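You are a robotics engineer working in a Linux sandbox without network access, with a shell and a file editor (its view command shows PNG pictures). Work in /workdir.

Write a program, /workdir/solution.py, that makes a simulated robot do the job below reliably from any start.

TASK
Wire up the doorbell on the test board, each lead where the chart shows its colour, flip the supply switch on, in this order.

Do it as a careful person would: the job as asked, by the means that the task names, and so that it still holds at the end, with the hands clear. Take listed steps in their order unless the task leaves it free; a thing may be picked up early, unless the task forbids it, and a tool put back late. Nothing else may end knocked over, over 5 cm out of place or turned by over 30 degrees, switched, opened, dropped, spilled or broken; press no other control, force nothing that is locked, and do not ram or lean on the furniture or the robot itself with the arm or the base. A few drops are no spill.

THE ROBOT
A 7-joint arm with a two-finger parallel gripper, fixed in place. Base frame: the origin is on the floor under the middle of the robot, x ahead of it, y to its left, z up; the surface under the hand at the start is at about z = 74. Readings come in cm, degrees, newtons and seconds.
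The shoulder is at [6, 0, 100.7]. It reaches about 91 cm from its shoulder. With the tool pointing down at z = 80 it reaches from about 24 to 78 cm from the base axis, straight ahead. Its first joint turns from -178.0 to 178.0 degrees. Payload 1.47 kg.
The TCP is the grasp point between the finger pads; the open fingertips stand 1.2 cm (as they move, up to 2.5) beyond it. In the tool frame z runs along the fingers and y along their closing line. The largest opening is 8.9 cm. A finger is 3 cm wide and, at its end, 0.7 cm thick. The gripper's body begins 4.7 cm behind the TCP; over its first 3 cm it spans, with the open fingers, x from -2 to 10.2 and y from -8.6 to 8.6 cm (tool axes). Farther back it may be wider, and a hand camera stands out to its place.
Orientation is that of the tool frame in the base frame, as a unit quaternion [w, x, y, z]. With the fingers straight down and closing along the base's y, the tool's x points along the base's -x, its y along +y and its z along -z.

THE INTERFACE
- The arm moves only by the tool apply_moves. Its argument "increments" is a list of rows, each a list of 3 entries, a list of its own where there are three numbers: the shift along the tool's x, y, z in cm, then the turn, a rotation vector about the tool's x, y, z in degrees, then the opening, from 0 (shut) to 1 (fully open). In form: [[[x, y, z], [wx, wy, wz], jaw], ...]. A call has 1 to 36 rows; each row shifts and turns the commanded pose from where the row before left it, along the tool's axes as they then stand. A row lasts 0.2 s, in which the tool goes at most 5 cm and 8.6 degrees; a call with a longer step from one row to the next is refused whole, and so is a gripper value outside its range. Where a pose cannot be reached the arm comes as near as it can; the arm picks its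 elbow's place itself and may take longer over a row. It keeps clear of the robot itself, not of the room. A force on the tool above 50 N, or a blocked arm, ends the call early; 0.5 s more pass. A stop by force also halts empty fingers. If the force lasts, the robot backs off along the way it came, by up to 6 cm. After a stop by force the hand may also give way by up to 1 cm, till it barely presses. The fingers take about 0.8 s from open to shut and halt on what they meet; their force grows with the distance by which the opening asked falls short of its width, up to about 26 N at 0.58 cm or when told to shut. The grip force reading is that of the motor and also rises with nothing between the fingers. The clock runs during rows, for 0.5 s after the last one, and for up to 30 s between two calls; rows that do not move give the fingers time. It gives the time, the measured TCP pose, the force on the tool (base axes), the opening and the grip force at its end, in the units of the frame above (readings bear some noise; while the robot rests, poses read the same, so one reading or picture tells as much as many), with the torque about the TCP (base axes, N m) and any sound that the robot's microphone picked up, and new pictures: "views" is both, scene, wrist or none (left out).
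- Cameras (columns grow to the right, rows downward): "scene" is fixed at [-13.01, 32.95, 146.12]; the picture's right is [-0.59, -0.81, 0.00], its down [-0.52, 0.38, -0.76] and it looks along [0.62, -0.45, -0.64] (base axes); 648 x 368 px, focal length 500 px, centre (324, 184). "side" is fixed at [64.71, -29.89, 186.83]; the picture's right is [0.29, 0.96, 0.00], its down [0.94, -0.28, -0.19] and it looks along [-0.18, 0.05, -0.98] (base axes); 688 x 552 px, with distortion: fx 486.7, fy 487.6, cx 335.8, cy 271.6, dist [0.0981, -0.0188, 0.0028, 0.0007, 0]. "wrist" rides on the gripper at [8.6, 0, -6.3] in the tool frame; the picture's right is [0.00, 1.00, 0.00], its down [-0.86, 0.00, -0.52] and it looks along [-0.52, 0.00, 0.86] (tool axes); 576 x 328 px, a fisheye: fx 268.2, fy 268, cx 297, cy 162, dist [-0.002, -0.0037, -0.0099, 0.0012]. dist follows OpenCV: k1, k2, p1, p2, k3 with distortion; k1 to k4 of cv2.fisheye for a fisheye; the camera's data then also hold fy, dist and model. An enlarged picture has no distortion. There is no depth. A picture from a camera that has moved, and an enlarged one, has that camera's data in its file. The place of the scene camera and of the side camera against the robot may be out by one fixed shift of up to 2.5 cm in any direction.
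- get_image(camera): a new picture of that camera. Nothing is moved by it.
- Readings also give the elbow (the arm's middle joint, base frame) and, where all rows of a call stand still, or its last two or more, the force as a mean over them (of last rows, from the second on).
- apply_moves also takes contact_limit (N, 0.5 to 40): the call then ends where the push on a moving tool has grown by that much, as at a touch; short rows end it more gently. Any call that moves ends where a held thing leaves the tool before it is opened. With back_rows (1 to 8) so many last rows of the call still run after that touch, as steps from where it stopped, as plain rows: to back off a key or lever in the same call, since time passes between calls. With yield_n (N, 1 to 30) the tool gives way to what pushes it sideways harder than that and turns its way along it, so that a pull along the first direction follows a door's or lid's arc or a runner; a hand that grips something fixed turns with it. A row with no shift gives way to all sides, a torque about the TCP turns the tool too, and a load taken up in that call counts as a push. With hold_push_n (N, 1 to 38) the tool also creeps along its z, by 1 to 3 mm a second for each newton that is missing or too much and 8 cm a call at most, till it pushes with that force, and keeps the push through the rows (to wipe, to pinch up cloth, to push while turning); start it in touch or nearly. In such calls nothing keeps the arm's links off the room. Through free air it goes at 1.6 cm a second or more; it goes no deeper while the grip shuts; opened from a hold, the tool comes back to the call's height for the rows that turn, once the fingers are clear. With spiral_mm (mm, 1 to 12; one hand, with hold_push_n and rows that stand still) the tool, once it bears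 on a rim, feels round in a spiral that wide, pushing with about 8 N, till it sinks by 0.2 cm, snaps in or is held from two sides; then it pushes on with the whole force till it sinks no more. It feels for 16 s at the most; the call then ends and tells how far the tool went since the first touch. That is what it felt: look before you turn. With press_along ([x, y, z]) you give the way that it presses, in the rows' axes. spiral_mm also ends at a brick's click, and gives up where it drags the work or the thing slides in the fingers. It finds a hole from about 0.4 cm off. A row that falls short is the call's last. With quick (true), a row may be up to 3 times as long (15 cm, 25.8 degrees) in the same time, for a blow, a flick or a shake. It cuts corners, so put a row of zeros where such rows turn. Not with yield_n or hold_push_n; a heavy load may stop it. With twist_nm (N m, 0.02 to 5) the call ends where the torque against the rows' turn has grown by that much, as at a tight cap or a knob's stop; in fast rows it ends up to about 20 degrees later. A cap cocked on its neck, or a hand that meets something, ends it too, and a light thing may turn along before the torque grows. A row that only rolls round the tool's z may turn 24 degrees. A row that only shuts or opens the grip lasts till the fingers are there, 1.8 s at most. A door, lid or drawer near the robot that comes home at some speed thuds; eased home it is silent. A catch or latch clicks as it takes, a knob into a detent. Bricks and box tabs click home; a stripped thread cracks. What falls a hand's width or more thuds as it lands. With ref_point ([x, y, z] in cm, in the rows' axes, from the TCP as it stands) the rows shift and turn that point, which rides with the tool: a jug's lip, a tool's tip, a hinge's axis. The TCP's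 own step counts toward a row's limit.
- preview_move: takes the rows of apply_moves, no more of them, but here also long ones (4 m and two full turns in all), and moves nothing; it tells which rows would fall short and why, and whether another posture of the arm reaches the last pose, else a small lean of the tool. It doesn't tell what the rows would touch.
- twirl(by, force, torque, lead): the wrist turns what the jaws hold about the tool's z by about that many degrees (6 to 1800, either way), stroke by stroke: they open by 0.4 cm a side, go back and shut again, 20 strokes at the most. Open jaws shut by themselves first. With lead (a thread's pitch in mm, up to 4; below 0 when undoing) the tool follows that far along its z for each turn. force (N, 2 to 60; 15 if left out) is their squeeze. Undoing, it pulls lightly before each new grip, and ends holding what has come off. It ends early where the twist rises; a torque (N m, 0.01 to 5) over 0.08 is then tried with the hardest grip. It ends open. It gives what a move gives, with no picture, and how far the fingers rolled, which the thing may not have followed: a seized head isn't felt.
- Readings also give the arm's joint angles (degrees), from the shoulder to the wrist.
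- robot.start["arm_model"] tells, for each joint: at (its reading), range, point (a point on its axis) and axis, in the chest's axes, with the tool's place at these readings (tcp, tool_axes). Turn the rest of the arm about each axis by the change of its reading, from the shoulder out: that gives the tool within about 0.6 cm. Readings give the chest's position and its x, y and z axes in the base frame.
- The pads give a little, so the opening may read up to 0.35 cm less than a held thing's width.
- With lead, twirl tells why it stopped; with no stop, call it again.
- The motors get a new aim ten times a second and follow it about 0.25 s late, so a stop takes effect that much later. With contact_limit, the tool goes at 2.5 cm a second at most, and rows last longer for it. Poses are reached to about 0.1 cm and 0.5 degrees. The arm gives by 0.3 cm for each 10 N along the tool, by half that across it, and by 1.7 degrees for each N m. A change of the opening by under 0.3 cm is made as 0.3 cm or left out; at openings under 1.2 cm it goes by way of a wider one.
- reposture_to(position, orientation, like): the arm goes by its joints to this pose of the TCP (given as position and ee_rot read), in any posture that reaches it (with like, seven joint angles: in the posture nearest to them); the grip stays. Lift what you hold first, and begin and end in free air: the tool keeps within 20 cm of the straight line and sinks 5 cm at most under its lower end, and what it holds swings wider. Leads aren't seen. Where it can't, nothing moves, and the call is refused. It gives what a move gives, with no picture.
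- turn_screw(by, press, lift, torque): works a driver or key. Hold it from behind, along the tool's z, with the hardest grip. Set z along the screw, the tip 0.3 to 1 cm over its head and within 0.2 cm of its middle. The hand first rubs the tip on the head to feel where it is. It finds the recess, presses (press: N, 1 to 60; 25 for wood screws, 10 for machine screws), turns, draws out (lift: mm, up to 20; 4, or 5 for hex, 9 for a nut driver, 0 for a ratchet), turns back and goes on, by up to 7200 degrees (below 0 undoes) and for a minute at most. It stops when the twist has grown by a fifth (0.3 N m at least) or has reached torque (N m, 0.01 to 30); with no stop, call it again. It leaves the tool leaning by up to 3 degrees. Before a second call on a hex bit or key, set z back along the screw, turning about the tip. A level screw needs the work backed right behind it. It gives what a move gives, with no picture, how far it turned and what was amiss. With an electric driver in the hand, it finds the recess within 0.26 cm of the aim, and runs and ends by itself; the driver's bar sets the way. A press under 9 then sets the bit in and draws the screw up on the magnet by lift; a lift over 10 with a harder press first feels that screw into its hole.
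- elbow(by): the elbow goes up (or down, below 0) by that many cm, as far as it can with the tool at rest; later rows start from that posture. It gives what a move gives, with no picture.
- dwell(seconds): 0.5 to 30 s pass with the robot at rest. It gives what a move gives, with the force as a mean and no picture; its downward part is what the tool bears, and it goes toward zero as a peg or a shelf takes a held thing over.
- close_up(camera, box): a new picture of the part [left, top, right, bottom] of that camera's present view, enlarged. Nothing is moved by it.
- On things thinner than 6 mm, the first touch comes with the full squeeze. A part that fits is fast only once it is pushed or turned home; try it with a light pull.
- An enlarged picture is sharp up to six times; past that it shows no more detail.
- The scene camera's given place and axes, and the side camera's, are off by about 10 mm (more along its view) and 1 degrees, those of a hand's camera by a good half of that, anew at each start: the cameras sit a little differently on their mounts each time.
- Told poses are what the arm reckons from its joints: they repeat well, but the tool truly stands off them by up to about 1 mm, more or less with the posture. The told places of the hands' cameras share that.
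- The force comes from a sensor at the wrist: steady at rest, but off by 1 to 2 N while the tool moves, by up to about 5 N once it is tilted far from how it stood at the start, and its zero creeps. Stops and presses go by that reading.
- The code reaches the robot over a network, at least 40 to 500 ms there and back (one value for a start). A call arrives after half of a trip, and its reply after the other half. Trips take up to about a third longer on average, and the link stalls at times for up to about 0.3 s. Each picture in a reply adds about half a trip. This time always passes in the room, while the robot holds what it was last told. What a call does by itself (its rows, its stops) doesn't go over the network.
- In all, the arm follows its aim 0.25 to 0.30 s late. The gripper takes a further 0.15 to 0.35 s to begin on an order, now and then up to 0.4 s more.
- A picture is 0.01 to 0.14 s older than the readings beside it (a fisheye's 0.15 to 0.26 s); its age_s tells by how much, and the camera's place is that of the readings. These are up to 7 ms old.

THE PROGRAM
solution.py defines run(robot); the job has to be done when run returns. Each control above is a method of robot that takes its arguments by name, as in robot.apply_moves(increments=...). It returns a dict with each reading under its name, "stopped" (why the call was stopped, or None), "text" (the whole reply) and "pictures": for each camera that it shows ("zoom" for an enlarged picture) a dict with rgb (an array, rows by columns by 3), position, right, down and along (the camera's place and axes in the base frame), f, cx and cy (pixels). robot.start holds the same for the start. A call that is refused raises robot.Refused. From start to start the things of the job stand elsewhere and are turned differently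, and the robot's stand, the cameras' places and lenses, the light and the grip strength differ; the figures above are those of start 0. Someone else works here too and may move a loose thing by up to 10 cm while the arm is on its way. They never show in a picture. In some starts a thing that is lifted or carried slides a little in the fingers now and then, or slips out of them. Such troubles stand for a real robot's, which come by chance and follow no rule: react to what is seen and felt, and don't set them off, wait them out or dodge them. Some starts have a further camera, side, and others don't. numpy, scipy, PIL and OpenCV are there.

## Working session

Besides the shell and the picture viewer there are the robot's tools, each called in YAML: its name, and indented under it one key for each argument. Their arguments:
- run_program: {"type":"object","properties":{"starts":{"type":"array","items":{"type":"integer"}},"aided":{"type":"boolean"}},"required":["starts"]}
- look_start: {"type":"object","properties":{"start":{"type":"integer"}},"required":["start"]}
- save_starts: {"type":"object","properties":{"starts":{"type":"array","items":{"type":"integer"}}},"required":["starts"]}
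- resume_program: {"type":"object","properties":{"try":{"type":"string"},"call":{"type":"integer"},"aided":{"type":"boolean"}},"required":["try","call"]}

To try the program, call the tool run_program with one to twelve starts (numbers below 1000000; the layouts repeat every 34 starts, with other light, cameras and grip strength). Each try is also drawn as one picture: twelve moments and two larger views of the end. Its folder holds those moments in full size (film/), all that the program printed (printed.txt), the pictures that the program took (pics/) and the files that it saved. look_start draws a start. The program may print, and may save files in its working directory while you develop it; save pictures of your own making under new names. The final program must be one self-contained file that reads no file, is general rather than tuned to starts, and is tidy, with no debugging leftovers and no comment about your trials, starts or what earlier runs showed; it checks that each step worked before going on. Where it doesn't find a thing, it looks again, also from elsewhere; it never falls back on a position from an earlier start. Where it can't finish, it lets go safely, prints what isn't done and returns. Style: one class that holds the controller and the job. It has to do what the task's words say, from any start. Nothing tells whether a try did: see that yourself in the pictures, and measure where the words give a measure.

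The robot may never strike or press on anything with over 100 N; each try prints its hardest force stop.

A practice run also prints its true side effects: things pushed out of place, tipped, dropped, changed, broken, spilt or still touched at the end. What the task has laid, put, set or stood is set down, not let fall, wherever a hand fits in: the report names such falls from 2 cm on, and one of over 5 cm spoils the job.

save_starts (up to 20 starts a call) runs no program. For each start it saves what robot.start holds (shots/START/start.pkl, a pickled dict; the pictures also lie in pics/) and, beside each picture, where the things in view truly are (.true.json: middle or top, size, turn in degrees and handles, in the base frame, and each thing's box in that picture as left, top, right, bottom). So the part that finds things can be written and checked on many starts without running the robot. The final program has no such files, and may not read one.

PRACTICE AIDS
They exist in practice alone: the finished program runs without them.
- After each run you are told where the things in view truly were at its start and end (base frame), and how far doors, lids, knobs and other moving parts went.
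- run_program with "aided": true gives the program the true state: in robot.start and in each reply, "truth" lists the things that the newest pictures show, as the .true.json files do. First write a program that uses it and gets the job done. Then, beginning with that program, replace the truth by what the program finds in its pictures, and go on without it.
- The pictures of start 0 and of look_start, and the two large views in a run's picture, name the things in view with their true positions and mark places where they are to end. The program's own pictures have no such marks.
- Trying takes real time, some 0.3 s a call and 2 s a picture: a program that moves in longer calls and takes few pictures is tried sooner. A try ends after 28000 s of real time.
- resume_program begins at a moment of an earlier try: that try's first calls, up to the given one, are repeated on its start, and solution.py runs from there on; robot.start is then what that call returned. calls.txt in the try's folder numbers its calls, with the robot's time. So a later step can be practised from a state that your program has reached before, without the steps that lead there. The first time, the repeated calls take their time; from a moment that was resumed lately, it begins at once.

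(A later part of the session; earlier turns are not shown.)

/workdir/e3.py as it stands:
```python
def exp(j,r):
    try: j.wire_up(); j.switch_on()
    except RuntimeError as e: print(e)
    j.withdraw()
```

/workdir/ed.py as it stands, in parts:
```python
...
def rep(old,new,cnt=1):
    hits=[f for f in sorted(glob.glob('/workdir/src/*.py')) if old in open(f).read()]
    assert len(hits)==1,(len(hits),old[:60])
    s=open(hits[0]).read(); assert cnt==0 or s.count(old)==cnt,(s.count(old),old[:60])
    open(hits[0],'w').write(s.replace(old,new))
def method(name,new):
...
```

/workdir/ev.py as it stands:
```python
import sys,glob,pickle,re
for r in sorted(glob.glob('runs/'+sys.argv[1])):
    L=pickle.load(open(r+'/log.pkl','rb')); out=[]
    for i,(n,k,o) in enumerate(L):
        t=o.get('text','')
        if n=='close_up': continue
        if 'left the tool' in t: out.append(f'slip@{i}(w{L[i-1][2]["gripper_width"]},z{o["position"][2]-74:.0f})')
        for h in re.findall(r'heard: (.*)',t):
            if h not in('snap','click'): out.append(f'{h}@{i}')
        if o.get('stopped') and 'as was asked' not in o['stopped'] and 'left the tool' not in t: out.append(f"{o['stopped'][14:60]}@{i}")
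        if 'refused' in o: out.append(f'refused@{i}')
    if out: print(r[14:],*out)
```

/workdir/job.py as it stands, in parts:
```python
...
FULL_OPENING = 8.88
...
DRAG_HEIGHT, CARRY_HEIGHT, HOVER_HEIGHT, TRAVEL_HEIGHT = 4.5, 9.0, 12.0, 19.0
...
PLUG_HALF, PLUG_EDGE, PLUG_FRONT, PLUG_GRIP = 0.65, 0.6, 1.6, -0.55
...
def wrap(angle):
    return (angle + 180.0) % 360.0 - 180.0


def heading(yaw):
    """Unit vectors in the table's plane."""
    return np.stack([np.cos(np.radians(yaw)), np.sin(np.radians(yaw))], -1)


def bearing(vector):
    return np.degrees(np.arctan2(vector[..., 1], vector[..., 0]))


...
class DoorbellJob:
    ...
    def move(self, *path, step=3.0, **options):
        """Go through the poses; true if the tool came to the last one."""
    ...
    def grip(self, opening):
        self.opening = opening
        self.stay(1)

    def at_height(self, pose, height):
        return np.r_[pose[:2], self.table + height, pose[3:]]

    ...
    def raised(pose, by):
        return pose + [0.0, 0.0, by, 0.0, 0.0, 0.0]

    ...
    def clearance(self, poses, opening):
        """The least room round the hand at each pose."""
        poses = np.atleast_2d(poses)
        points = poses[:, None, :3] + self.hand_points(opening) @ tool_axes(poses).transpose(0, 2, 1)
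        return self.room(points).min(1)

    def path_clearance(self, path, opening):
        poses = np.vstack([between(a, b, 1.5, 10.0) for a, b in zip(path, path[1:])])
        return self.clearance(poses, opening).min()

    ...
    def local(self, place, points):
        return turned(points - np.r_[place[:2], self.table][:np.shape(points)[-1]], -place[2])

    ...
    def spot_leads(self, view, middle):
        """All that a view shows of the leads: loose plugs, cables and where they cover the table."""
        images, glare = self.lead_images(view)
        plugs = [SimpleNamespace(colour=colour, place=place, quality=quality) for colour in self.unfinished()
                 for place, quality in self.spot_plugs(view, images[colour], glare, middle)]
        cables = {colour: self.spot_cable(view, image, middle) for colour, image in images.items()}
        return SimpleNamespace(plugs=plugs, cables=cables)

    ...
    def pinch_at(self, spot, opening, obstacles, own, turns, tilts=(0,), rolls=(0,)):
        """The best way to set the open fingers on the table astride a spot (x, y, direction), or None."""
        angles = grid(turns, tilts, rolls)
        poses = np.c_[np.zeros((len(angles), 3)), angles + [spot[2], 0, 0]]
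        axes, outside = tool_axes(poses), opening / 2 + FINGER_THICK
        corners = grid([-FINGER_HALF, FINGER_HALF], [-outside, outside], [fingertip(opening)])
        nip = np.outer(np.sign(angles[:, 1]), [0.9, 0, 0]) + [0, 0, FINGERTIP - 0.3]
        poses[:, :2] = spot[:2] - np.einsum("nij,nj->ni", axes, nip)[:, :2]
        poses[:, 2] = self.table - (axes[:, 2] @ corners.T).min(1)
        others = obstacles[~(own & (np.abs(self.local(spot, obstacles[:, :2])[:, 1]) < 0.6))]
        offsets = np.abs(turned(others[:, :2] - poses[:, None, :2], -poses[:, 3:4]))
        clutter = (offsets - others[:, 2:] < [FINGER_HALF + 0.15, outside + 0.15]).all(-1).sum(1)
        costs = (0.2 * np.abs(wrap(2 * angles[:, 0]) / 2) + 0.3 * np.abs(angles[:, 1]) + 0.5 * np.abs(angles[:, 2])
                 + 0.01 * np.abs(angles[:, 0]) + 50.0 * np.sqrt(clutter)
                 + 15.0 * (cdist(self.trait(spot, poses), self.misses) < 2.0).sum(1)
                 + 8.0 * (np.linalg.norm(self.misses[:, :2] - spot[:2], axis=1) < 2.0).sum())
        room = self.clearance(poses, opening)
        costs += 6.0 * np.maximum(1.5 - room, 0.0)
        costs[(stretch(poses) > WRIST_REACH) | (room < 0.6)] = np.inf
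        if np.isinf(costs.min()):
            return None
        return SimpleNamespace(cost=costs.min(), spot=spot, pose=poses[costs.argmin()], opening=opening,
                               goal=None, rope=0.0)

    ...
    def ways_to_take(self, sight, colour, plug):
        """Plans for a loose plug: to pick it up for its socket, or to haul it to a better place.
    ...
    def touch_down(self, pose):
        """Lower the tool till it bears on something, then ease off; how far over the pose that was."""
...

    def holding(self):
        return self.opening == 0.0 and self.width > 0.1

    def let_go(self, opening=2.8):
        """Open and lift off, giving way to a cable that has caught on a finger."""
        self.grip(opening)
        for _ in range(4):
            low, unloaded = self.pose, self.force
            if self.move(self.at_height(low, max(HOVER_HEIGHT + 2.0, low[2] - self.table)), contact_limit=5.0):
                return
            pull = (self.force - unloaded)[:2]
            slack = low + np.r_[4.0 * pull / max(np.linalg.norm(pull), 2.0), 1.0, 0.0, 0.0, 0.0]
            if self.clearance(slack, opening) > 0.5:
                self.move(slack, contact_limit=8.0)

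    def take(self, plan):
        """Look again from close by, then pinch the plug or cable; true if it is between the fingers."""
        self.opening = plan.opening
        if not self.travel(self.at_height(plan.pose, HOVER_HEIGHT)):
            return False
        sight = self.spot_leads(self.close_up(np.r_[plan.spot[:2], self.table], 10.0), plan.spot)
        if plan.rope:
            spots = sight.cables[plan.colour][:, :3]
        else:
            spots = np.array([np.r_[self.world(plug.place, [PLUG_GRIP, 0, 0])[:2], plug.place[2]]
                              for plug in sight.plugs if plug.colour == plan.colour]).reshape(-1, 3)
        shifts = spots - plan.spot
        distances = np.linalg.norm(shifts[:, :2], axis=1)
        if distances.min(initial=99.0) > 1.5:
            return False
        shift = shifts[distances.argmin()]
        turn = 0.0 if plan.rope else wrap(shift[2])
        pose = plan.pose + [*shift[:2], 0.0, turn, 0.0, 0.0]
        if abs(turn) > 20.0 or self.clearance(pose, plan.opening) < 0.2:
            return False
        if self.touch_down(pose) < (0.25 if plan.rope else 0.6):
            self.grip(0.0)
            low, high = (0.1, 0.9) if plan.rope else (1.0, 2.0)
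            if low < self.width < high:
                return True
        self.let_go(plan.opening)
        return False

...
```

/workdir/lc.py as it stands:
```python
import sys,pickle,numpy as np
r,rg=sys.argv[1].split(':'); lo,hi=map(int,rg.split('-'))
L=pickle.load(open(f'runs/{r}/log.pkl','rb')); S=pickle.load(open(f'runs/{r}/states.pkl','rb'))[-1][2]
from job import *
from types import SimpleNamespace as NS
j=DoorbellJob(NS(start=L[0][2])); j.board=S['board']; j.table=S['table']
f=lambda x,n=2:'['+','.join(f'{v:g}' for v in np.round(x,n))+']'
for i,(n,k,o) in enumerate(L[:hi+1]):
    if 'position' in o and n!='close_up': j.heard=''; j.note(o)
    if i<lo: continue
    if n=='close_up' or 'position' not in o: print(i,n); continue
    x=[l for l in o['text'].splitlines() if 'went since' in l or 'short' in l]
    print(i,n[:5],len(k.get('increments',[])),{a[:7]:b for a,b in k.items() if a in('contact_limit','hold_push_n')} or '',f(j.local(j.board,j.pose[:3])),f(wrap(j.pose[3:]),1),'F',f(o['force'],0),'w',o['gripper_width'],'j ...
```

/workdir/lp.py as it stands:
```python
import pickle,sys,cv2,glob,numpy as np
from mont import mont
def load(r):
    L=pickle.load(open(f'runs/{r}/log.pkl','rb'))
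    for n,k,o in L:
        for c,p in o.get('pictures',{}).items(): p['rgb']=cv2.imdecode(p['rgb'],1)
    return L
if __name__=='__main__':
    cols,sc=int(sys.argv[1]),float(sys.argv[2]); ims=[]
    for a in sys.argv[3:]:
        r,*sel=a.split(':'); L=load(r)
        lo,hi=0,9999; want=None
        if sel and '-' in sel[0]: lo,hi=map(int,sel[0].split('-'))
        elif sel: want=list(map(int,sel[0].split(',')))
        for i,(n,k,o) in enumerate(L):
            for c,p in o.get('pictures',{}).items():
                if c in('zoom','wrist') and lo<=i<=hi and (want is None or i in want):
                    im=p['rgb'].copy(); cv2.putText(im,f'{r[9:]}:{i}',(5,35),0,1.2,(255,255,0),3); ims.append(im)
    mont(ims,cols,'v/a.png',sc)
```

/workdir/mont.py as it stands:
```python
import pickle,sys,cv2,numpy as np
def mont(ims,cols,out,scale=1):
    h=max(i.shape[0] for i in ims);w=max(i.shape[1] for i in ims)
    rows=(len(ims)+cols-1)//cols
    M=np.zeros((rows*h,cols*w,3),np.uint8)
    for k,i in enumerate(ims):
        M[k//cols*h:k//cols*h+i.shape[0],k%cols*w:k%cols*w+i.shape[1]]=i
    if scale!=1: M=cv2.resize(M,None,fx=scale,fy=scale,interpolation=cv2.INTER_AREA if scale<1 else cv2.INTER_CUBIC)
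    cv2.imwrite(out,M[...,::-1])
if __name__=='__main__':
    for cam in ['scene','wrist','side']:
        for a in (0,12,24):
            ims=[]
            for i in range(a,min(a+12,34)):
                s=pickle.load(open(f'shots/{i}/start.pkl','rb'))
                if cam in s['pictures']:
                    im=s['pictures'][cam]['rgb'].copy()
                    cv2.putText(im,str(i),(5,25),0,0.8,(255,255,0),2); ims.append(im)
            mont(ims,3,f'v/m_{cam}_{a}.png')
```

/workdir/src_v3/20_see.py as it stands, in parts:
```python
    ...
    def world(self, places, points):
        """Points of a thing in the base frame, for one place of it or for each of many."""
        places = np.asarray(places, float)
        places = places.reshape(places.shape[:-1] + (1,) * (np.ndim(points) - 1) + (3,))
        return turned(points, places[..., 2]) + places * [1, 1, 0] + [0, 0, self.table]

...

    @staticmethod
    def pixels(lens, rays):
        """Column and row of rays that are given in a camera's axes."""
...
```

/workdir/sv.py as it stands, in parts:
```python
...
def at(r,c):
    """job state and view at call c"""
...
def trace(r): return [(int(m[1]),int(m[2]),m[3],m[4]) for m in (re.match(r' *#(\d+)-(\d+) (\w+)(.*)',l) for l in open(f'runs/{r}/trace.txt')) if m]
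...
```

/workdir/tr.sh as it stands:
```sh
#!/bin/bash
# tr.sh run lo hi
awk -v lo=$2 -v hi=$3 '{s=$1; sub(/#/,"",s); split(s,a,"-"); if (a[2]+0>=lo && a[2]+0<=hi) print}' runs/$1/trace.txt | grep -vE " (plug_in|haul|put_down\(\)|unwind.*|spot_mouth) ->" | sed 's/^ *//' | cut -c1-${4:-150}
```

resume_program:
  try: "026_start632581"
  call: 385

```text
start 632581: the program ran to its end; ended at 726 s after 13 calls; force stops 0; side effects: none; picture: runs/027_start632581/film.png
truly, at the start (base frame, cm): patch lead middle [57.2, 20.8, 74.3]; banana plug middle [69.5, 25.9, 74.6], turned -88.0 degrees; banana plug middle [70.8, 19.8, 74.7], turned -81.0 degrees; patch lead middle [58.7, 16.9, 74.4]; banana plug middle [72.7, 13.7, 74.6], turned -117.0 degrees; banana plug middle [68.4, 8.6, 74.6], turned -108.0 degrees; patch lead middle [49.9, -47.4, 74.3]; banana plug middle [63.3, -45.4, 74.6], turned -95.0 degrees; banana plug middle [62.8, -51.6, 74.6], turned -95.0 degrees; patch lead middle [44.3, -69.1, 74.3]; banana plug middle [54.4, -60.0, 74.6], turned -61.0 degrees; banana plug middle [57.4, -65.4, 74.6], turned -61.0 degrees; supply switch middle [56.8, -9.3, 84.0], turned to -26.0 degrees (shut -26.0, open 26.0)
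truly, at the end (base frame, cm): patch lead middle [41.7, -6.3, 77.1]; banana plug middle [51.3, -7.9, 79.0], turned 176.0 degrees; banana plug middle [42.6, 8.5, 74.6], turned 15.0 degrees; patch lead middle [43.1, -5.5, 78.5]; banana plug middle [51.3, -19.3, 79.0], turned -90.0 degrees; banana plug middle [51.2, 3.5, 79.0], turned -90.0 degrees; patch lead middle [40.9, -21.8, 76.3]; banana plug middle [51.3, -30.7, 79.0], turned -90.0 degrees; banana plug middle [51.3, -12.7, 79.0], turned -90.0 degrees; patch lead middle [44.3, -69.1, 74.3]; banana plug middle [54.4, -60.0, 74.6], turned -61.0 degrees; banana plug middle [57.4, -65.4, 74.6], turned -61.0 degrees; supply switch middle [56.8, -9.3, 84.0], turned to -26.0 degrees (shut -26.0, open 26.0)
truly, parts that move: supply switch turns from -26 (shut) to 26 (open) degrees: -26 at the start, -26 to -26 on the way, -26 at the end
[ 4.23300000e+01  4.13000000e+00  8.38400000e+01 -2.92418708e+02
  1.01502644e+01  1.09742675e-01] [ 0.8 -0.9 -3.6] [ 4.  3. -1.]
[ 4.23600000e+01  4.12000000e+00  8.13700000e+01 -2.92274434e+02
  1.01843547e+01 -6.26921903e-02] [-0.9 -0.1 -0.2] [  2. -10.   1.]
[ 4.23200000e+01  4.12000000e+00  8.13800000e+01 -2.92274434e+02
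  1.01843547e+01 -6.26921903e-02] [-1.29 -0.02 -0.05] [ 3. -6.  2.]
True
[ 4.23000000e+01  4.12000000e+00  9.00300000e+01 -2.92274434e+02
  1.01843547e+01 -6.26921903e-02] [-0.3 -0.1 -0.6] [ 2. -6.  1.]
 | real 16
```

```bash
cd /workdir && python3 - <<'E'
from lp import *
L=load('027_start632581'); ims=[]
for i,(n,k,o) in enumerate(L):
    for c,p in o.get('pictures',{}).items():
        if i and c in('zoom','wrist'):
            im=p['rgb']
            if c=='wrist': im=im[60:328,130:470]
            ims.append(cv2.resize(im,(400,315)))
cv2.imwrite('v/a.png',np.vstack([np.hstack(ims[0::2]),np.hstack(ims[1::2])]))
E
```

```text
(no output)
```

View /workdir/v/a.png

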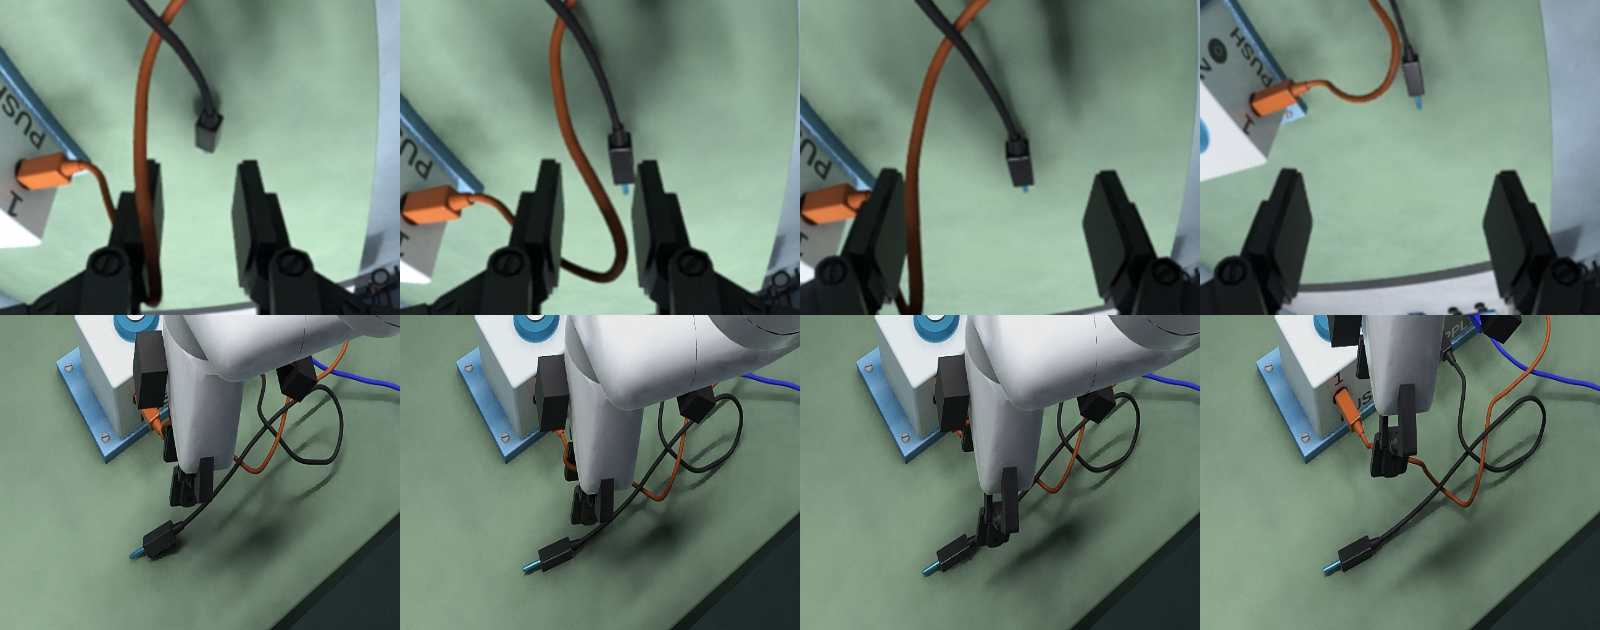

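```bash
cd /workdir && cp -r src src_v4 && cat ed.py && python3 - <<'E'
from ed import *
method('let_go','''    def let_go(self, opening=2.8):
        """Open and lift off. A cable that hangs on a finger is given slack, and more room, till it drops off."""
        self.grip(opening)
        floor, unloaded = self.pose[2], self.force
        for turn in (0.0, 0.0, 40.0, -80.0, -40.0, 80.0, 80.0):
            if self.move(self.at_height(self.pose, max(HOVER_HEIGHT + 2.0, floor - self.table)), contact_limit=5.0):
                return
            pull = heading(bearing(self.force - unloaded))
            self.move(self.raised(self.pose, max(floor - self.pose[2], -2.5)), step=1.0)
            for share, width, shift in itertools.product((1.0, 0.0), (FULL_OPENING, 6.0, opening), (3.0, 1.5, 0.0)):
                slack = self.pose + np.r_[shift * pull, 0.0, share * turn, 0.0, 0.0]
                if self.path_clearance([self.pose, slack], width) > 0.3:
                    self.grip(width)
                    self.move(slack, contact_limit=6.0)
                    break
''')
rep('''        room = self.clearance(poses, opening)
        costs += 6.0''','''        room = np.min([self.clearance(self.raised(poses, by), opening) for by in (0.0, 1.5, 3.0, 4.5)], axis=0)
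        costs += 6.0''')
rep('''                               goal=None, rope=0.0)''','''                               goal=None, rope=0.0, along=PLUG_GRIP)''')
E
grep -n "PLUG_GRIP" src/*
```

```text
import glob
def rep(old,new,cnt=1):
    hits=[f for f in sorted(glob.glob('/workdir/src/*.py')) if old in open(f).read()]
    assert len(hits)==1,(len(hits),old[:60])
    s=open(hits[0]).read(); assert cnt==0 or s.count(old)==cnt,(s.count(old),old[:60])
    open(hits[0],'w').write(s.replace(old,new))
def method(name,new):
    import re
    for f in sorted(glob.glob('/workdir/src/*.py')):
        s=open(f).read(); m=re.search(rf'^    def {name}\(.*?(?=^    def |^    # ----|^    @|^\S|\Z)',s,re.S|re.M)
        if m:
            tail=m.group(0)[len(m.group(0).rstrip('\n')):]
            open(f,'w').write(s[:m.start()]+(new.strip('\n')+tail if new else '')+s[m.end():]); return
    raise KeyError(name)
src/00_head.py:52:PLUG_HALF, PLUG_EDGE, PLUG_FRONT, PLUG_GRIP = 0.65, 0.6, 1.6, -0.55
src/00_head.py:55:HELD_TIP = np.array([PLUG_GRIP - PLUG_FRONT - PIN_LENGTH, 0.0, FINGERTIP - 0.9])
src/40_plan.py:62:                               goal=None, rope=0.0, along=PLUG_GRIP)
src/40_plan.py:122:            spot = np.r_[self.world(plug.place, [PLUG_GRIP, 0, 0])[:2], plug.place[2]]
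src/50_do.py:42:            spots = np.array([np.r_[self.world(plug.place, [PLUG_GRIP, 0, 0])[:2], plug.place[2]]
src/50_do.py:251:            level = (self.table + self.width / 2 - self.pose[2] + (PLUG_FRONT - PLUG_GRIP) * up[0]) / up[2]
```

```bash
cd /workdir && python3 - <<'E'
from ed import *
rep('''            spot = np.r_[self.world(plug.place, [PLUG_GRIP, 0, 0])[:2], plug.place[2]]
            plans = [self.pinch_at(spot, opening, obstacles, own, turns, rolls=(0, -8, 8))
                     for opening, turns in ((3.0, (0, -12, 12)), (2.2, (0,)), (3.8, (-24, 24)))]
            hauls = [(0.0, self.pinch_at(spot, opening, obstacles, own, np.add.outer([0, 180], turns).ravel(),
                                         (0, -10, 10, -20, 20, -30, 30), (0, -8, 8, -16, 16)))
                     for opening, turns in ((2.6, [0]), (4.2, [-35, -20, 20, 35]))]
''','''            plans = [self.pinch_at(self.spot_on(plug, PLUG_GRIP), opening, obstacles, own, turns, rolls=(0, -8, 8))
                     for opening, turns in ((3.0, (0, -12, 12)), (2.2, (0,)), (3.8, (-24, 24)))]
            for along, opening, turns in ((PLUG_GRIP, 2.6, [0]), (PLUG_GRIP, 4.2, [-35, -20, 20, 35]),
                                          (1.2, 2.4, [0]), (1.2, 3.4, [-20, 20])):
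                pinch = self.pinch_at(self.spot_on(plug, along), opening, obstacles, own,
                                      np.add.outer([0, 180], turns).ravel(), range(-30, 31, 10), range(-24, 25, 8))
                if pinch:
                    pinch.along, pinch.cost = along, pinch.cost + 4.0 * (along - PLUG_GRIP)
                    hauls.append((0.0, pinch))
''')
rep('''            spots = np.array([np.r_[self.world(plug.place, [PLUG_GRIP, 0, 0])[:2], plug.place[2]]
                              for plug in sight.plugs if plug.colour == plan.colour]).reshape(-1, 3)
''','''            spots = np.reshape([self.spot_on(plug, plan.along) for plug in sight.plugs if plug.colour == plan.colour],
                               (-1, 3))
''')
rep('''    @staticmethod
    def trait(''','''    def spot_on(self, plug, along):
        """The spot (x, y, direction) that lies so far along a plug."""
        return np.r_[self.world(plug.place, [along, 0, 0])[:2], plug.place[2]]

    @staticmethod
    def trait(''')
import glob
for f in glob.glob('src/*.py'):
    s=open(f).read(); open(f,'w').write(s.replace('spot_on(','grip_spot('))
E
python3 build.py; cat sv.py; sed -n 1,75p src/20_see.py
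```

```text
import pickle,cv2,re,numpy as np,functools
from job import *
from types import SimpleNamespace as NS
@functools.lru_cache(4)
def raw(r): return pickle.load(open(f'runs/{r}/log.pkl','rb')),pickle.load(open(f'runs/{r}/states.pkl','rb'))
def at(r,c):
    """job state and view at call c"""
    L,S=raw(r); s=dict(L[0][2]); p=dict(s['pictures']['wrist']); p['rgb']=cv2.imdecode(p['rgb'],1); s['pictures']={'wrist':p}
    j=DoorbellJob(NS(start=s)); c0,_,st=[s for s in S if s[0]<=c+1][-1]
    vars(j).update({k:(v.copy() if hasattr(v,'copy') else v) for k,v in st.items()})
    for n,k,o in L[c0:c+1]:
        if 'position' in o and n!='close_up': j.note(o)
    v=None
    if L[c][0]=='close_up':
        p=dict(L[c][2]['pictures']['zoom']); p['rgb']=cv2.imdecode(p['rgb'],1); v=j.view(p)
    return j,v
def trace(r): return [(int(m[1]),int(m[2]),m[3],m[4]) for m in (re.match(r' *#(\d+)-(\d+) (\w+)(.*)',l) for l in open(f'runs/{r}/trace.txt')) if m]
def top(j,v,xs=(-28,28),ys=(-5,65),px=6,z=0.6):
    X,Y=np.arange(xs[1],xs[0],-1/px),np.arange(ys[1],ys[0],-1/px)
    return np.clip(j.sample(v,v.rgb,j.world(j.board,grid(X,Y,[z]))).reshape(len(X),len(Y),3),0,255).astype(np.uint8)
    # ---- Seeing ----

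    def world(self, places, points):
        """Points of a thing in the base frame, for one place of it or for each of many."""
        places = np.asarray(places, float)
        places = places.reshape(places.shape[:-1] + (1,) * (np.ndim(points) - 1) + (3,))
        return turned(points, places[..., 2]) + places * [1, 1, 0] + [0, 0, self.table]

    def local(self, place, points):
        return turned(points - np.r_[place[:2], self.table][:np.shape(points)[-1]], -place[2])

    def view(self, picture):
        """A picture of the hand camera with its colours balanced and the hand's state at the time."""
        rgb = cv2.GaussianBlur(picture["rgb"].astype(np.float32), (0, 0), 0.7) * self.gains
        logs = np.log(rgb + 6.0)
        left, _, right = np.linalg.svd(np.array([picture["right"], picture["down"], picture["along"]]).T)
        return SimpleNamespace(picture=picture, rgb=rgb, tint=logs[..., [0, 2]] - logs[..., [1]],
                               axes=left @ right, pose=self.pose.copy(), width=self.width)

    def camera(self, view, error=None):
        error = self.mount_error if error is None else error
        return (view.picture["position"] + view.axes @ error[:3],
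                view.axes @ Rotation.from_rotvec(error[3:], degrees=True).as_matrix())

    @staticmethod
    def pixels(lens, rays):
        """Column and row of rays that are given in a camera's axes."""
        if lens.get("model") == "fisheye":
            radius = np.hypot(rays[..., 0], rays[..., 1]) + 1e-9
            angle = np.arctan2(radius, rays[..., 2])
            scale = angle * np.polyval([*lens["dist"][::-1], 1.0], np.minimum(angle, 1.4) ** 2) / radius
        else:
            scale = 1.0 / np.maximum(rays[..., 2], 1e-3)
        focal = [lens["f"], lens.get("fy", lens["f"])]
        return rays[..., :2] * scale[..., None] * focal + [lens["cx"] - 0.5, lens["cy"] - 0.5]

    def project(self, view, points, error=None):
        position, axes = self.camera(view, error)
        return self.pixels(view.picture, (points - position) @ axes)

    def sample(self, view, image, points):
        """What an image made from a view holds at points in the base frame; zero outside it."""
        spots = np.clip(self.project(view, points), -9, 9999).astype(np.float32).reshape(-1, 2)
        count = len(spots)
        spots = np.resize(spots, (count // 1024 + 1, 1024, 2))
        values = cv2.remap(np.asarray(image, np.float32), spots, None, cv2.INTER_LINEAR)
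        return values.reshape(-1, *image.shape[2:])[:count].reshape(points.shape[:-1] + image.shape[2:])

    def close_up(self, point, radius):
        """An enlarged view of what lies within a radius of a point, once the arm is at rest."""
        self.note(self.robot.dwell(seconds=0.6))
        ray = ((point - self.pose[:3]) @ tool_axes(self.pose) - self.camera_seat()) @ self.camera_axes
        half = np.clip(self.lens["f"] * np.arctan2(radius, np.linalg.norm(ray)), 40, 163)
        middle = np.clip(self.pixels(self.lens, ray), half, np.array(self.lens["rgb"].shape[1::-1]) - half)
        box = np.r_[middle - half, middle + half].astype(int).tolist()
        return self.view(self.robot.close_up(camera="wrist", box=box)["pictures"]["zoom"])

    def viewpoint(self, point, distance, yaw, tilt=0.0, roll=0.0):
        """The pose from which the hand camera looks straight at a point."""
        pose = np.r_[point, yaw, tilt, roll]
        pose[:3] -= tool_axes(pose) @ (self.camera_offset + distance * self.camera_axes[:, 2])
        return self.wound(self.drawn_in(pose), winding(self.pose))

    def balance_colours(self, view):
        """Take the camera's colour cast out, going by the green table top."""
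        red, blue = view.tint[..., 0], view.tint[..., 1]
        green = (red + blue < -0.2) & (np.abs(red - blue) < 0.35) & (view.rgb[..., 1] > 50)
        if green.mean() > 0.05:
            red, blue = np.exp(TABLE_TINT - np.median(view.tint[green], axis=0))
            self.gains = self.gains * np.float32([red, 1.0, blue])

    def spot_pattern(self, view, parts, places):
        """The place at which parts, each given as points and their tint, fit a view, or None."""
        images = [likeness(view.tint, tint) for _, tint in parts]
```

```bash
cd /workdir && cat > t_ways.py <<'E'
import sys,time
from sv import *
for a in sys.argv[1:]:
    r,c=a.split(':'); j,v=at(r,int(c)); j.misses=np.zeros((0,6)); j.tries.clear()
    p=v.picture; mid=p['position']+np.array(p['along'])*(j.table-p['position'][2])/p['along'][2]
    S=j.spot_leads(v,mid); L=lambda x:','.join(f'{q:.0f}' for q in x)
    for pl in S.plugs:
        t=time.time(); P=sorted(j.ways_to_take(S,pl.colour,pl),key=lambda x:x.cost)
        print(a,pl.colour,np.round(j.local(j.board,pl.place[:2]),1),round(pl.place[2]),f'{time.time()-t:.1f}s')
        for x in P[:4]: print(f"    c{x.cost:.0f} rope{x.rope:.0f} along{x.along} open{x.opening} {L(j.local(j.board,x.pose[:2]))}/{L(wrap(x.pose[3:]))}>{x.goal is not None and L(j.local(j.board,x.goal[:2]))}")
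E
python3 t_ways.py 025_start785834:34 025_start785834:61 026_start632581:265 026_start632581:283
```

```text
025_start785834:34 blue [12.3 16.1] 57 0.7s
    c9 rope0 along1.2 open2.4 14,17/-123,-10,-16>-10,24
    c9 rope0 along1.2 open3.4 13,17/-143,0,-8>-10,24
    c11 rope0 along-0.55 open4.2 13,15/-143,-10,-24>-10,26
    c12 rope0 along-0.55 open2.6 13,15/-123,-20,-24>-10,24
025_start785834:61 blue [12.1 19.9] 78 0.7s
    c65 rope0 along-0.55 open4.2 13,19/-137,-10,-24>-8,30
    c72 rope0 along1.2 open3.4 13,21/-122,-20,-24>-8,30
026_start632581:265 black [-1.5 25. ] 51 0.7s
    c10 rope0 along-0.55 open4.2 -3,25/86,10,-24>-8,30
    c11 rope0 along1.2 open3.4 -1,27/31,0,-24>-4,32
    c107 rope7 along-0.55 open2.6 -6,19/34,-10,0>-16,30
    c118 rope8 along-0.55 open2.6 -6,18/36,0,0>-18,28
026_start632581:283 black [-6.1 21.5] 61 0.6s
    c9 rope0 along1.2 open3.4 -6,23/81,10,-16>-10,28
    c97 rope6 along-0.55 open2.6 -8,16/44,0,0>-18,16
    c102 rope6 along-0.55 open2.6 -9,16/95,10,0>-18,12
    c102 rope7 along-0.55 open2.6 -9,15/38,10,0>-18,28
```

```bash
cd /workdir && python3 - <<'E'
from ed import *
rep('''        if self.touch_down(pose) < (0.25 if plan.rope else 0.6):
            self.grip(0.0)
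''','''        if self.touch_down(pose) < (0.25 if plan.rope else 0.6):
            self.pinch()
''')
rep('''    def holding(self):''','''    def pinch(self):
        """Shut the fingers on the table. Those of a rolled hand leave it as they close, so they are set down anew."""
        if abs(self.pose[5]) > 10.0:
            self.grip(1.9)
            self.move(self.raised(self.pose, -0.6), step=0.06, contact_limit=4.0)
            self.move(self.raised(self.pose, 0.04))
        self.grip(0.0)

    def holding(self):''')
rep('''+ 0.3 * np.abs(angles[:, 1]) + 0.5 * np.abs(angles[:, 2])
                 + 0.01 * np.abs(angles[:, 0]) + 50.0 * np.sqrt(clutter)''','''+ 0.3 * np.abs(angles[:, 1]) + 0.5 * np.abs(angles[:, 2])
                 + 12.0 * (np.abs(angles[:, 2]) > 20.0) + 0.01 * np.abs(angles[:, 0]) + 50.0 * np.sqrt(clutter)''')
rep('self.pinch()','self.shut_low()'); rep('def pinch(self):','def shut_low(self):')
E
python3 mkres.py e3.py 024_start785834:462 026_start632581:262 026_start632581:280; python3 lc.py 026_start632581:259-265
```

```text
259 apply 2  [-2.16,8.1,6.95] [-0.5,0.8,0] F [-17,0,0] w 1.28 j7 176 el 128  
260 apply 2  [-2.18,8.1,6.93] [-0.5,1.3,-0.1] F [-5,0,-3] w 1.28 j7 176 el 129  
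261 apply 1  [-2.18,8.1,6.94] [-0.5,1.1,-0.1] F [-1,0,-0] w 2.59 j7 176 el 129  
262 apply 4 {'contact': 5.0} [-2.03,8.09,14.14] [-0.5,1.9,0] F [-0,0,-0] w 2.59 j7 171 el 130  
263 apply 8  [-6.99,29.75,25.71] [9.2,-10.4,0] F [-0,-0,-0] w 8.88 j7 175 el 129  
264 dwell 0  [-6.97,29.71,25.81] [9.2,-10.5,0] F [0,-0,-0] w 8.88 j7 175 el 129  
265 close_up
```

resume_program:
  try: "024_start785834"
  call: 462

```text
start 785834: the program ran to its end; ended at 1599 s after 341 calls; force stops 0; side effects: none; picture: runs/028_start785834/film.png
truly, at the start (base frame, cm): patch lead middle [45.8, 34.3, 74.3]; banana plug middle [54.7, 44.6, 74.6], turned -54.0 degrees; banana plug middle [58.3, 39.6, 74.6], turned -54.0 degrees; patch lead middle [66.0, 20.5, 78.2]; banana plug middle [77.4, 23.0, 74.6], turned -91.0 degrees; banana plug middle [77.3, 16.8, 74.6], turned -91.0 degrees; patch lead middle [51.6, -30.5, 74.3]; banana plug middle [64.9, -28.1, 74.6], turned -93.0 degrees; banana plug middle [64.6, -34.3, 74.6], turned -93.0 degrees; patch lead middle [51.2, -50.9, 74.3]; banana plug middle [61.0, -41.6, 74.6], turned -60.0 degrees; banana plug middle [64.1, -46.9, 74.6], turned -60.0 degrees; supply switch middle [61.7, 5.7, 84.0], turned to -26.0 degrees (shut -26.0, open 26.0)
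truly, at the end (base frame, cm): patch lead middle [43.4, 10.6, 76.3]; banana plug middle [56.3, 13.7, 79.0], turned -90.0 degrees; banana plug middle [56.3, 7.1, 79.0], turned -90.0 degrees; patch lead middle [49.8, 5.1, 79.2]; banana plug middle [56.3, -4.3, 79.0], turned -91.0 degrees; banana plug middle [56.3, 18.5, 79.0], turned -90.0 degrees; patch lead middle [45.2, -5.4, 77.5]; banana plug middle [56.3, -15.7, 79.0], turned -90.0 degrees; banana plug middle [56.3, 2.3, 79.0], turned -90.0 degrees; patch lead middle [43.6, -14.8, 76.4]; banana plug middle [56.3, -9.1, 79.0], turned -90.0 degrees; banana plug middle [56.3, -20.5, 79.0], turned -90.0 degrees; supply switch middle [61.7, 3.7, 84.0], turned to 25.9 degrees (shut -26.0, open 26.0)
truly, parts that move: supply switch turns from -26 (shut) to 26 (open) degrees: -26 at the start, -26 to 25.9 on the way, 25.9 at the end
(carry@49) bluH0! (carry@66) bluH0! (carry@83) bluH0! (take@94) bluP! (take@104) bluP! (take@114) bluP! (carry@132) bluH0! bluH0 (carry@171) bluH0! (carry@188) bluH0! (carry@205) bluH0! (carry@224) bluH0! (carry@243) bluH0! bluH0 bluP (0.01,-0.05) (-0.02,-0.00) (-0.02,-0.00) (-0.00,-0.01) | real 413
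```

resume_program:
  try: "026_start632581"
  call: 262

```text
start 632581: the program ran to its end; ended at 814 s after 197 calls; force stops 0; side effects: none; picture: runs/029_start632581/film.png
truly, at the start (base frame, cm): patch lead middle [57.2, 20.8, 74.3]; banana plug middle [69.5, 25.9, 74.6], turned -88.0 degrees; banana plug middle [70.8, 19.8, 74.7], turned -81.0 degrees; patch lead middle [58.7, 16.9, 74.4]; banana plug middle [72.7, 13.7, 74.6], turned -117.0 degrees; banana plug middle [68.4, 8.6, 74.6], turned -108.0 degrees; patch lead middle [49.9, -47.4, 74.3]; banana plug middle [63.3, -45.4, 74.6], turned -95.0 degrees; banana plug middle [62.8, -51.6, 74.6], turned -95.0 degrees; patch lead middle [44.3, -69.1, 74.3]; banana plug middle [54.4, -60.0, 74.6], turned -61.0 degrees; banana plug middle [57.4, -65.4, 74.6], turned -61.0 degrees; supply switch middle [56.8, -9.3, 84.0], turned to -26.0 degrees (shut -26.0, open 26.0)
truly, at the end (base frame, cm): patch lead middle [41.4, -6.2, 78.9]; banana plug middle [51.3, -7.9, 79.0], turned -143.0 degrees; banana plug middle [51.3, -1.3, 79.0], turned -82.0 degrees; patch lead middle [43.0, -7.8, 76.9]; banana plug middle [51.3, -19.3, 79.0], turned -90.0 degrees; banana plug middle [51.3, 3.5, 79.0], turned -90.0 degrees; patch lead middle [41.0, -21.9, 76.3]; banana plug middle [51.3, -30.7, 79.0], turned -90.0 degrees; banana plug middle [51.3, -12.7, 79.0], turned -90.0 degrees; patch lead middle [38.6, -29.8, 76.4]; banana plug middle [51.3, -24.1, 79.0], turned -90.0 degrees; banana plug middle [51.3, -35.5, 79.0], turned -90.0 degrees; supply switch middle [56.8, -11.3, 84.0], turned to 25.9 degrees (shut -26.0, open 26.0)
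truly, parts that move: supply switch turns from -26 (shut) to 26 (open) degrees: -26 at the start, -26 to 25.9 on the way, 25.9 at the end
blaH0 blaP yelH0 yelP yelP (0.00,-0.02) (-0.02,0.02) (0.01,0.01) (-0.00,-0.00) | real 215
```

resume_program:
  try: "026_start632581"
  call: 280

```text
start 632581: the program ran to its end; ended at 861 s after 203 calls; force stops 0; side effects: none; picture: runs/030_start632581/film.png
truly, at the start (base frame, cm): patch lead middle [57.2, 20.8, 74.3]; banana plug middle [69.5, 25.9, 74.6], turned -88.0 degrees; banana plug middle [70.8, 19.8, 74.7], turned -81.0 degrees; patch lead middle [58.7, 16.9, 74.4]; banana plug middle [72.7, 13.7, 74.6], turned -117.0 degrees; banana plug middle [68.4, 8.6, 74.6], turned -108.0 degrees; patch lead middle [49.9, -47.4, 74.3]; banana plug middle [63.3, -45.4, 74.6], turned -95.0 degrees; banana plug middle [62.8, -51.6, 74.6], turned -95.0 degrees; patch lead middle [44.3, -69.1, 74.3]; banana plug middle [54.4, -60.0, 74.6], turned -61.0 degrees; banana plug middle [57.4, -65.4, 74.6], turned -61.0 degrees; supply switch middle [56.8, -9.3, 84.0], turned to -26.0 degrees (shut -26.0, open 26.0)
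truly, at the end (base frame, cm): patch lead middle [41.0, -7.9, 78.0]; banana plug middle [51.3, -7.9, 79.0], turned -177.0 degrees; banana plug middle [51.3, -1.3, 79.0], turned -78.0 degrees; patch lead middle [42.7, -7.6, 77.8]; banana plug middle [51.3, -19.3, 79.0], turned -90.0 degrees; banana plug middle [51.3, 3.5, 79.0], turned -90.0 degrees; patch lead middle [40.9, -21.8, 76.3]; banana plug middle [51.3, -30.7, 79.0], turned -90.0 degrees; banana plug middle [51.3, -12.7, 79.0], turned -90.0 degrees; patch lead middle [38.6, -29.8, 76.4]; banana plug middle [51.3, -24.1, 79.0], turned -90.0 degrees; banana plug middle [51.3, -35.5, 79.0], turned -90.0 degrees; supply switch middle [56.8, -11.3, 84.0], turned to 25.9 degrees (shut -26.0, open 26.0)
truly, parts that move: supply switch turns from -26 (shut) to 26 (open) degrees: -26 at the start, -26 to 25.9 on the way, 25.9 at the end
(take@6) blaH17! blaH0 blaP yelH0 yelP yelP (0.02,-0.04) (-0.04,0.02) (0.02,0.02) (-0.01,0.01) | real 203
```

```bash
cd /workdir && ./tr.sh 028_start785834 34 290 130 | grep -E "next_plan|carry|take|touch"; python3 ev.py '028*'; python3 - <<'E'
from sv import *
T=[t for t in trace('028_start785834') if t[2]=='next_plan']; print([t[1] for t in T])
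E
```

```text
#1-34 next_plan() -> <blue cost 9 rope 0 at [14,17,236,-10,-16] open 2.4 goal [-10,24]> w8.88
#38-41 touch_down -> -0.04 w2.40
#35-45 take -> True w1.32
#46-49 carry -> False w1.32
#53-55 next_plan() -> <blue cost -1 rope 0 at [6,28,269,0,0] open 2.6 goal [-8,30]> w8.88
#59-62 touch_down -> 0.04 w2.56
#56-63 take -> True w1.56
#64-66 carry -> False w1.56
#70-72 next_plan() -> <blue cost 19 rope 0 at [6,30,272,0,0] open 2.4 goal [-12,20]> w8.88
#76-79 touch_down -> 0.03 w2.36
#73-80 take -> True w1.60
#81-83 carry -> False w1.60
#87-89 next_plan() -> <blue cost -8 rope 0 at [6,29,120,0,8] open 3.8 goal None> w8.88
#90-94 take -> False w3.80
#95-99 next_plan() -> <blue cost 16 rope 0 at [6,28,121,0,8] open 3.8 goal None> w8.88
#100-104 take -> False w3.76
#105-109 next_plan() -> <blue cost 57 rope 0 at [6,29,121,0,8] open 3.8 goal None> w8.88
#110-114 take -> False w3.80
#115-119 next_plan() -> <blue cost 68 rope 0 at [6,28,96,-20,0] open 2.6 goal [-12,0]> w8.88
#125-128 touch_down -> 0.01 w2.60
#120-129 take -> True w1.48
#130-132 carry -> False w1.32
#136-140 next_plan() -> <blue cost 54 rope 0 at [6,30,95,-20,0] open 2.4 goal [2,32]> w8.88
#146-149 touch_down -> 0.01 w2.36
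#141-150 take -> True w1.32
#151-152 carry -> True w1.28
#156-160 next_plan() -> <blue cost 47 rope 0 at [3,28,301,0,0] open 2.4 goal [-8,30]> w8.88
#164-167 touch_down -> 0.04 w2.36
#161-168 take -> True w1.52
#169-171 carry -> False w1.32
#175-177 next_plan() -> <blue cost 74 rope 0 at [4,28,276,0,0] open 4.2 goal [-12,10]> w8.84
#181-184 touch_down -> 0.02 w4.24
#178-185 take -> True w1.32
#186-188 carry -> False w1.28
#192-194 next_plan() -> <blue cost 97 rope 0 at [3,30,288,0,0] open 2.4 goal [-18,28]> w8.88
#198-201 touch_down -> 0.02 w2.44
#195-202 take -> True w1.44
#203-205 carry -> False w1.32
#209-211 next_plan() -> <blue cost 119 rope 0 at [3,30,110,-20,0] open 2.4 goal [-12,-10]> w8.84
#217-220 touch_down -> 0.03 w2.40
#212-221 take -> True w1.32
#222-224 carry -> False w1.32
#228-230 next_plan() -> <blue cost 141 rope 0 at [3,30,292,20,0] open 2.4 goal [-12,-24]> w8.88
#236-239 touch_down -> 0.03 w2.40
#231-240 take -> True w1.32
#241-243 carry -> False w1.28
#247-249 next_plan() -> <blue cost 157 rope 0 at [3,30,290,-20,0] open 2.4 goal [-6,-32]> w8.84
#253-256 touch_down -> -0.01 w2.44
#250-257 take -> True w1.32
#258-260 carry -> True w1.32
#264-271 next_plan() -> <blue cost -7 rope 0 at [-5,-31,212,0,0] open 3.0 goal None> w8.88
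#277-280 touch_down -> 0.03 w3.00
#272-281 take -> True w1.64
#284-286 carry -> True w1.52
[34, 55, 72, 89, 99, 109, 119, 140, 160, 177, 194, 211, 230, 249, 271]
```

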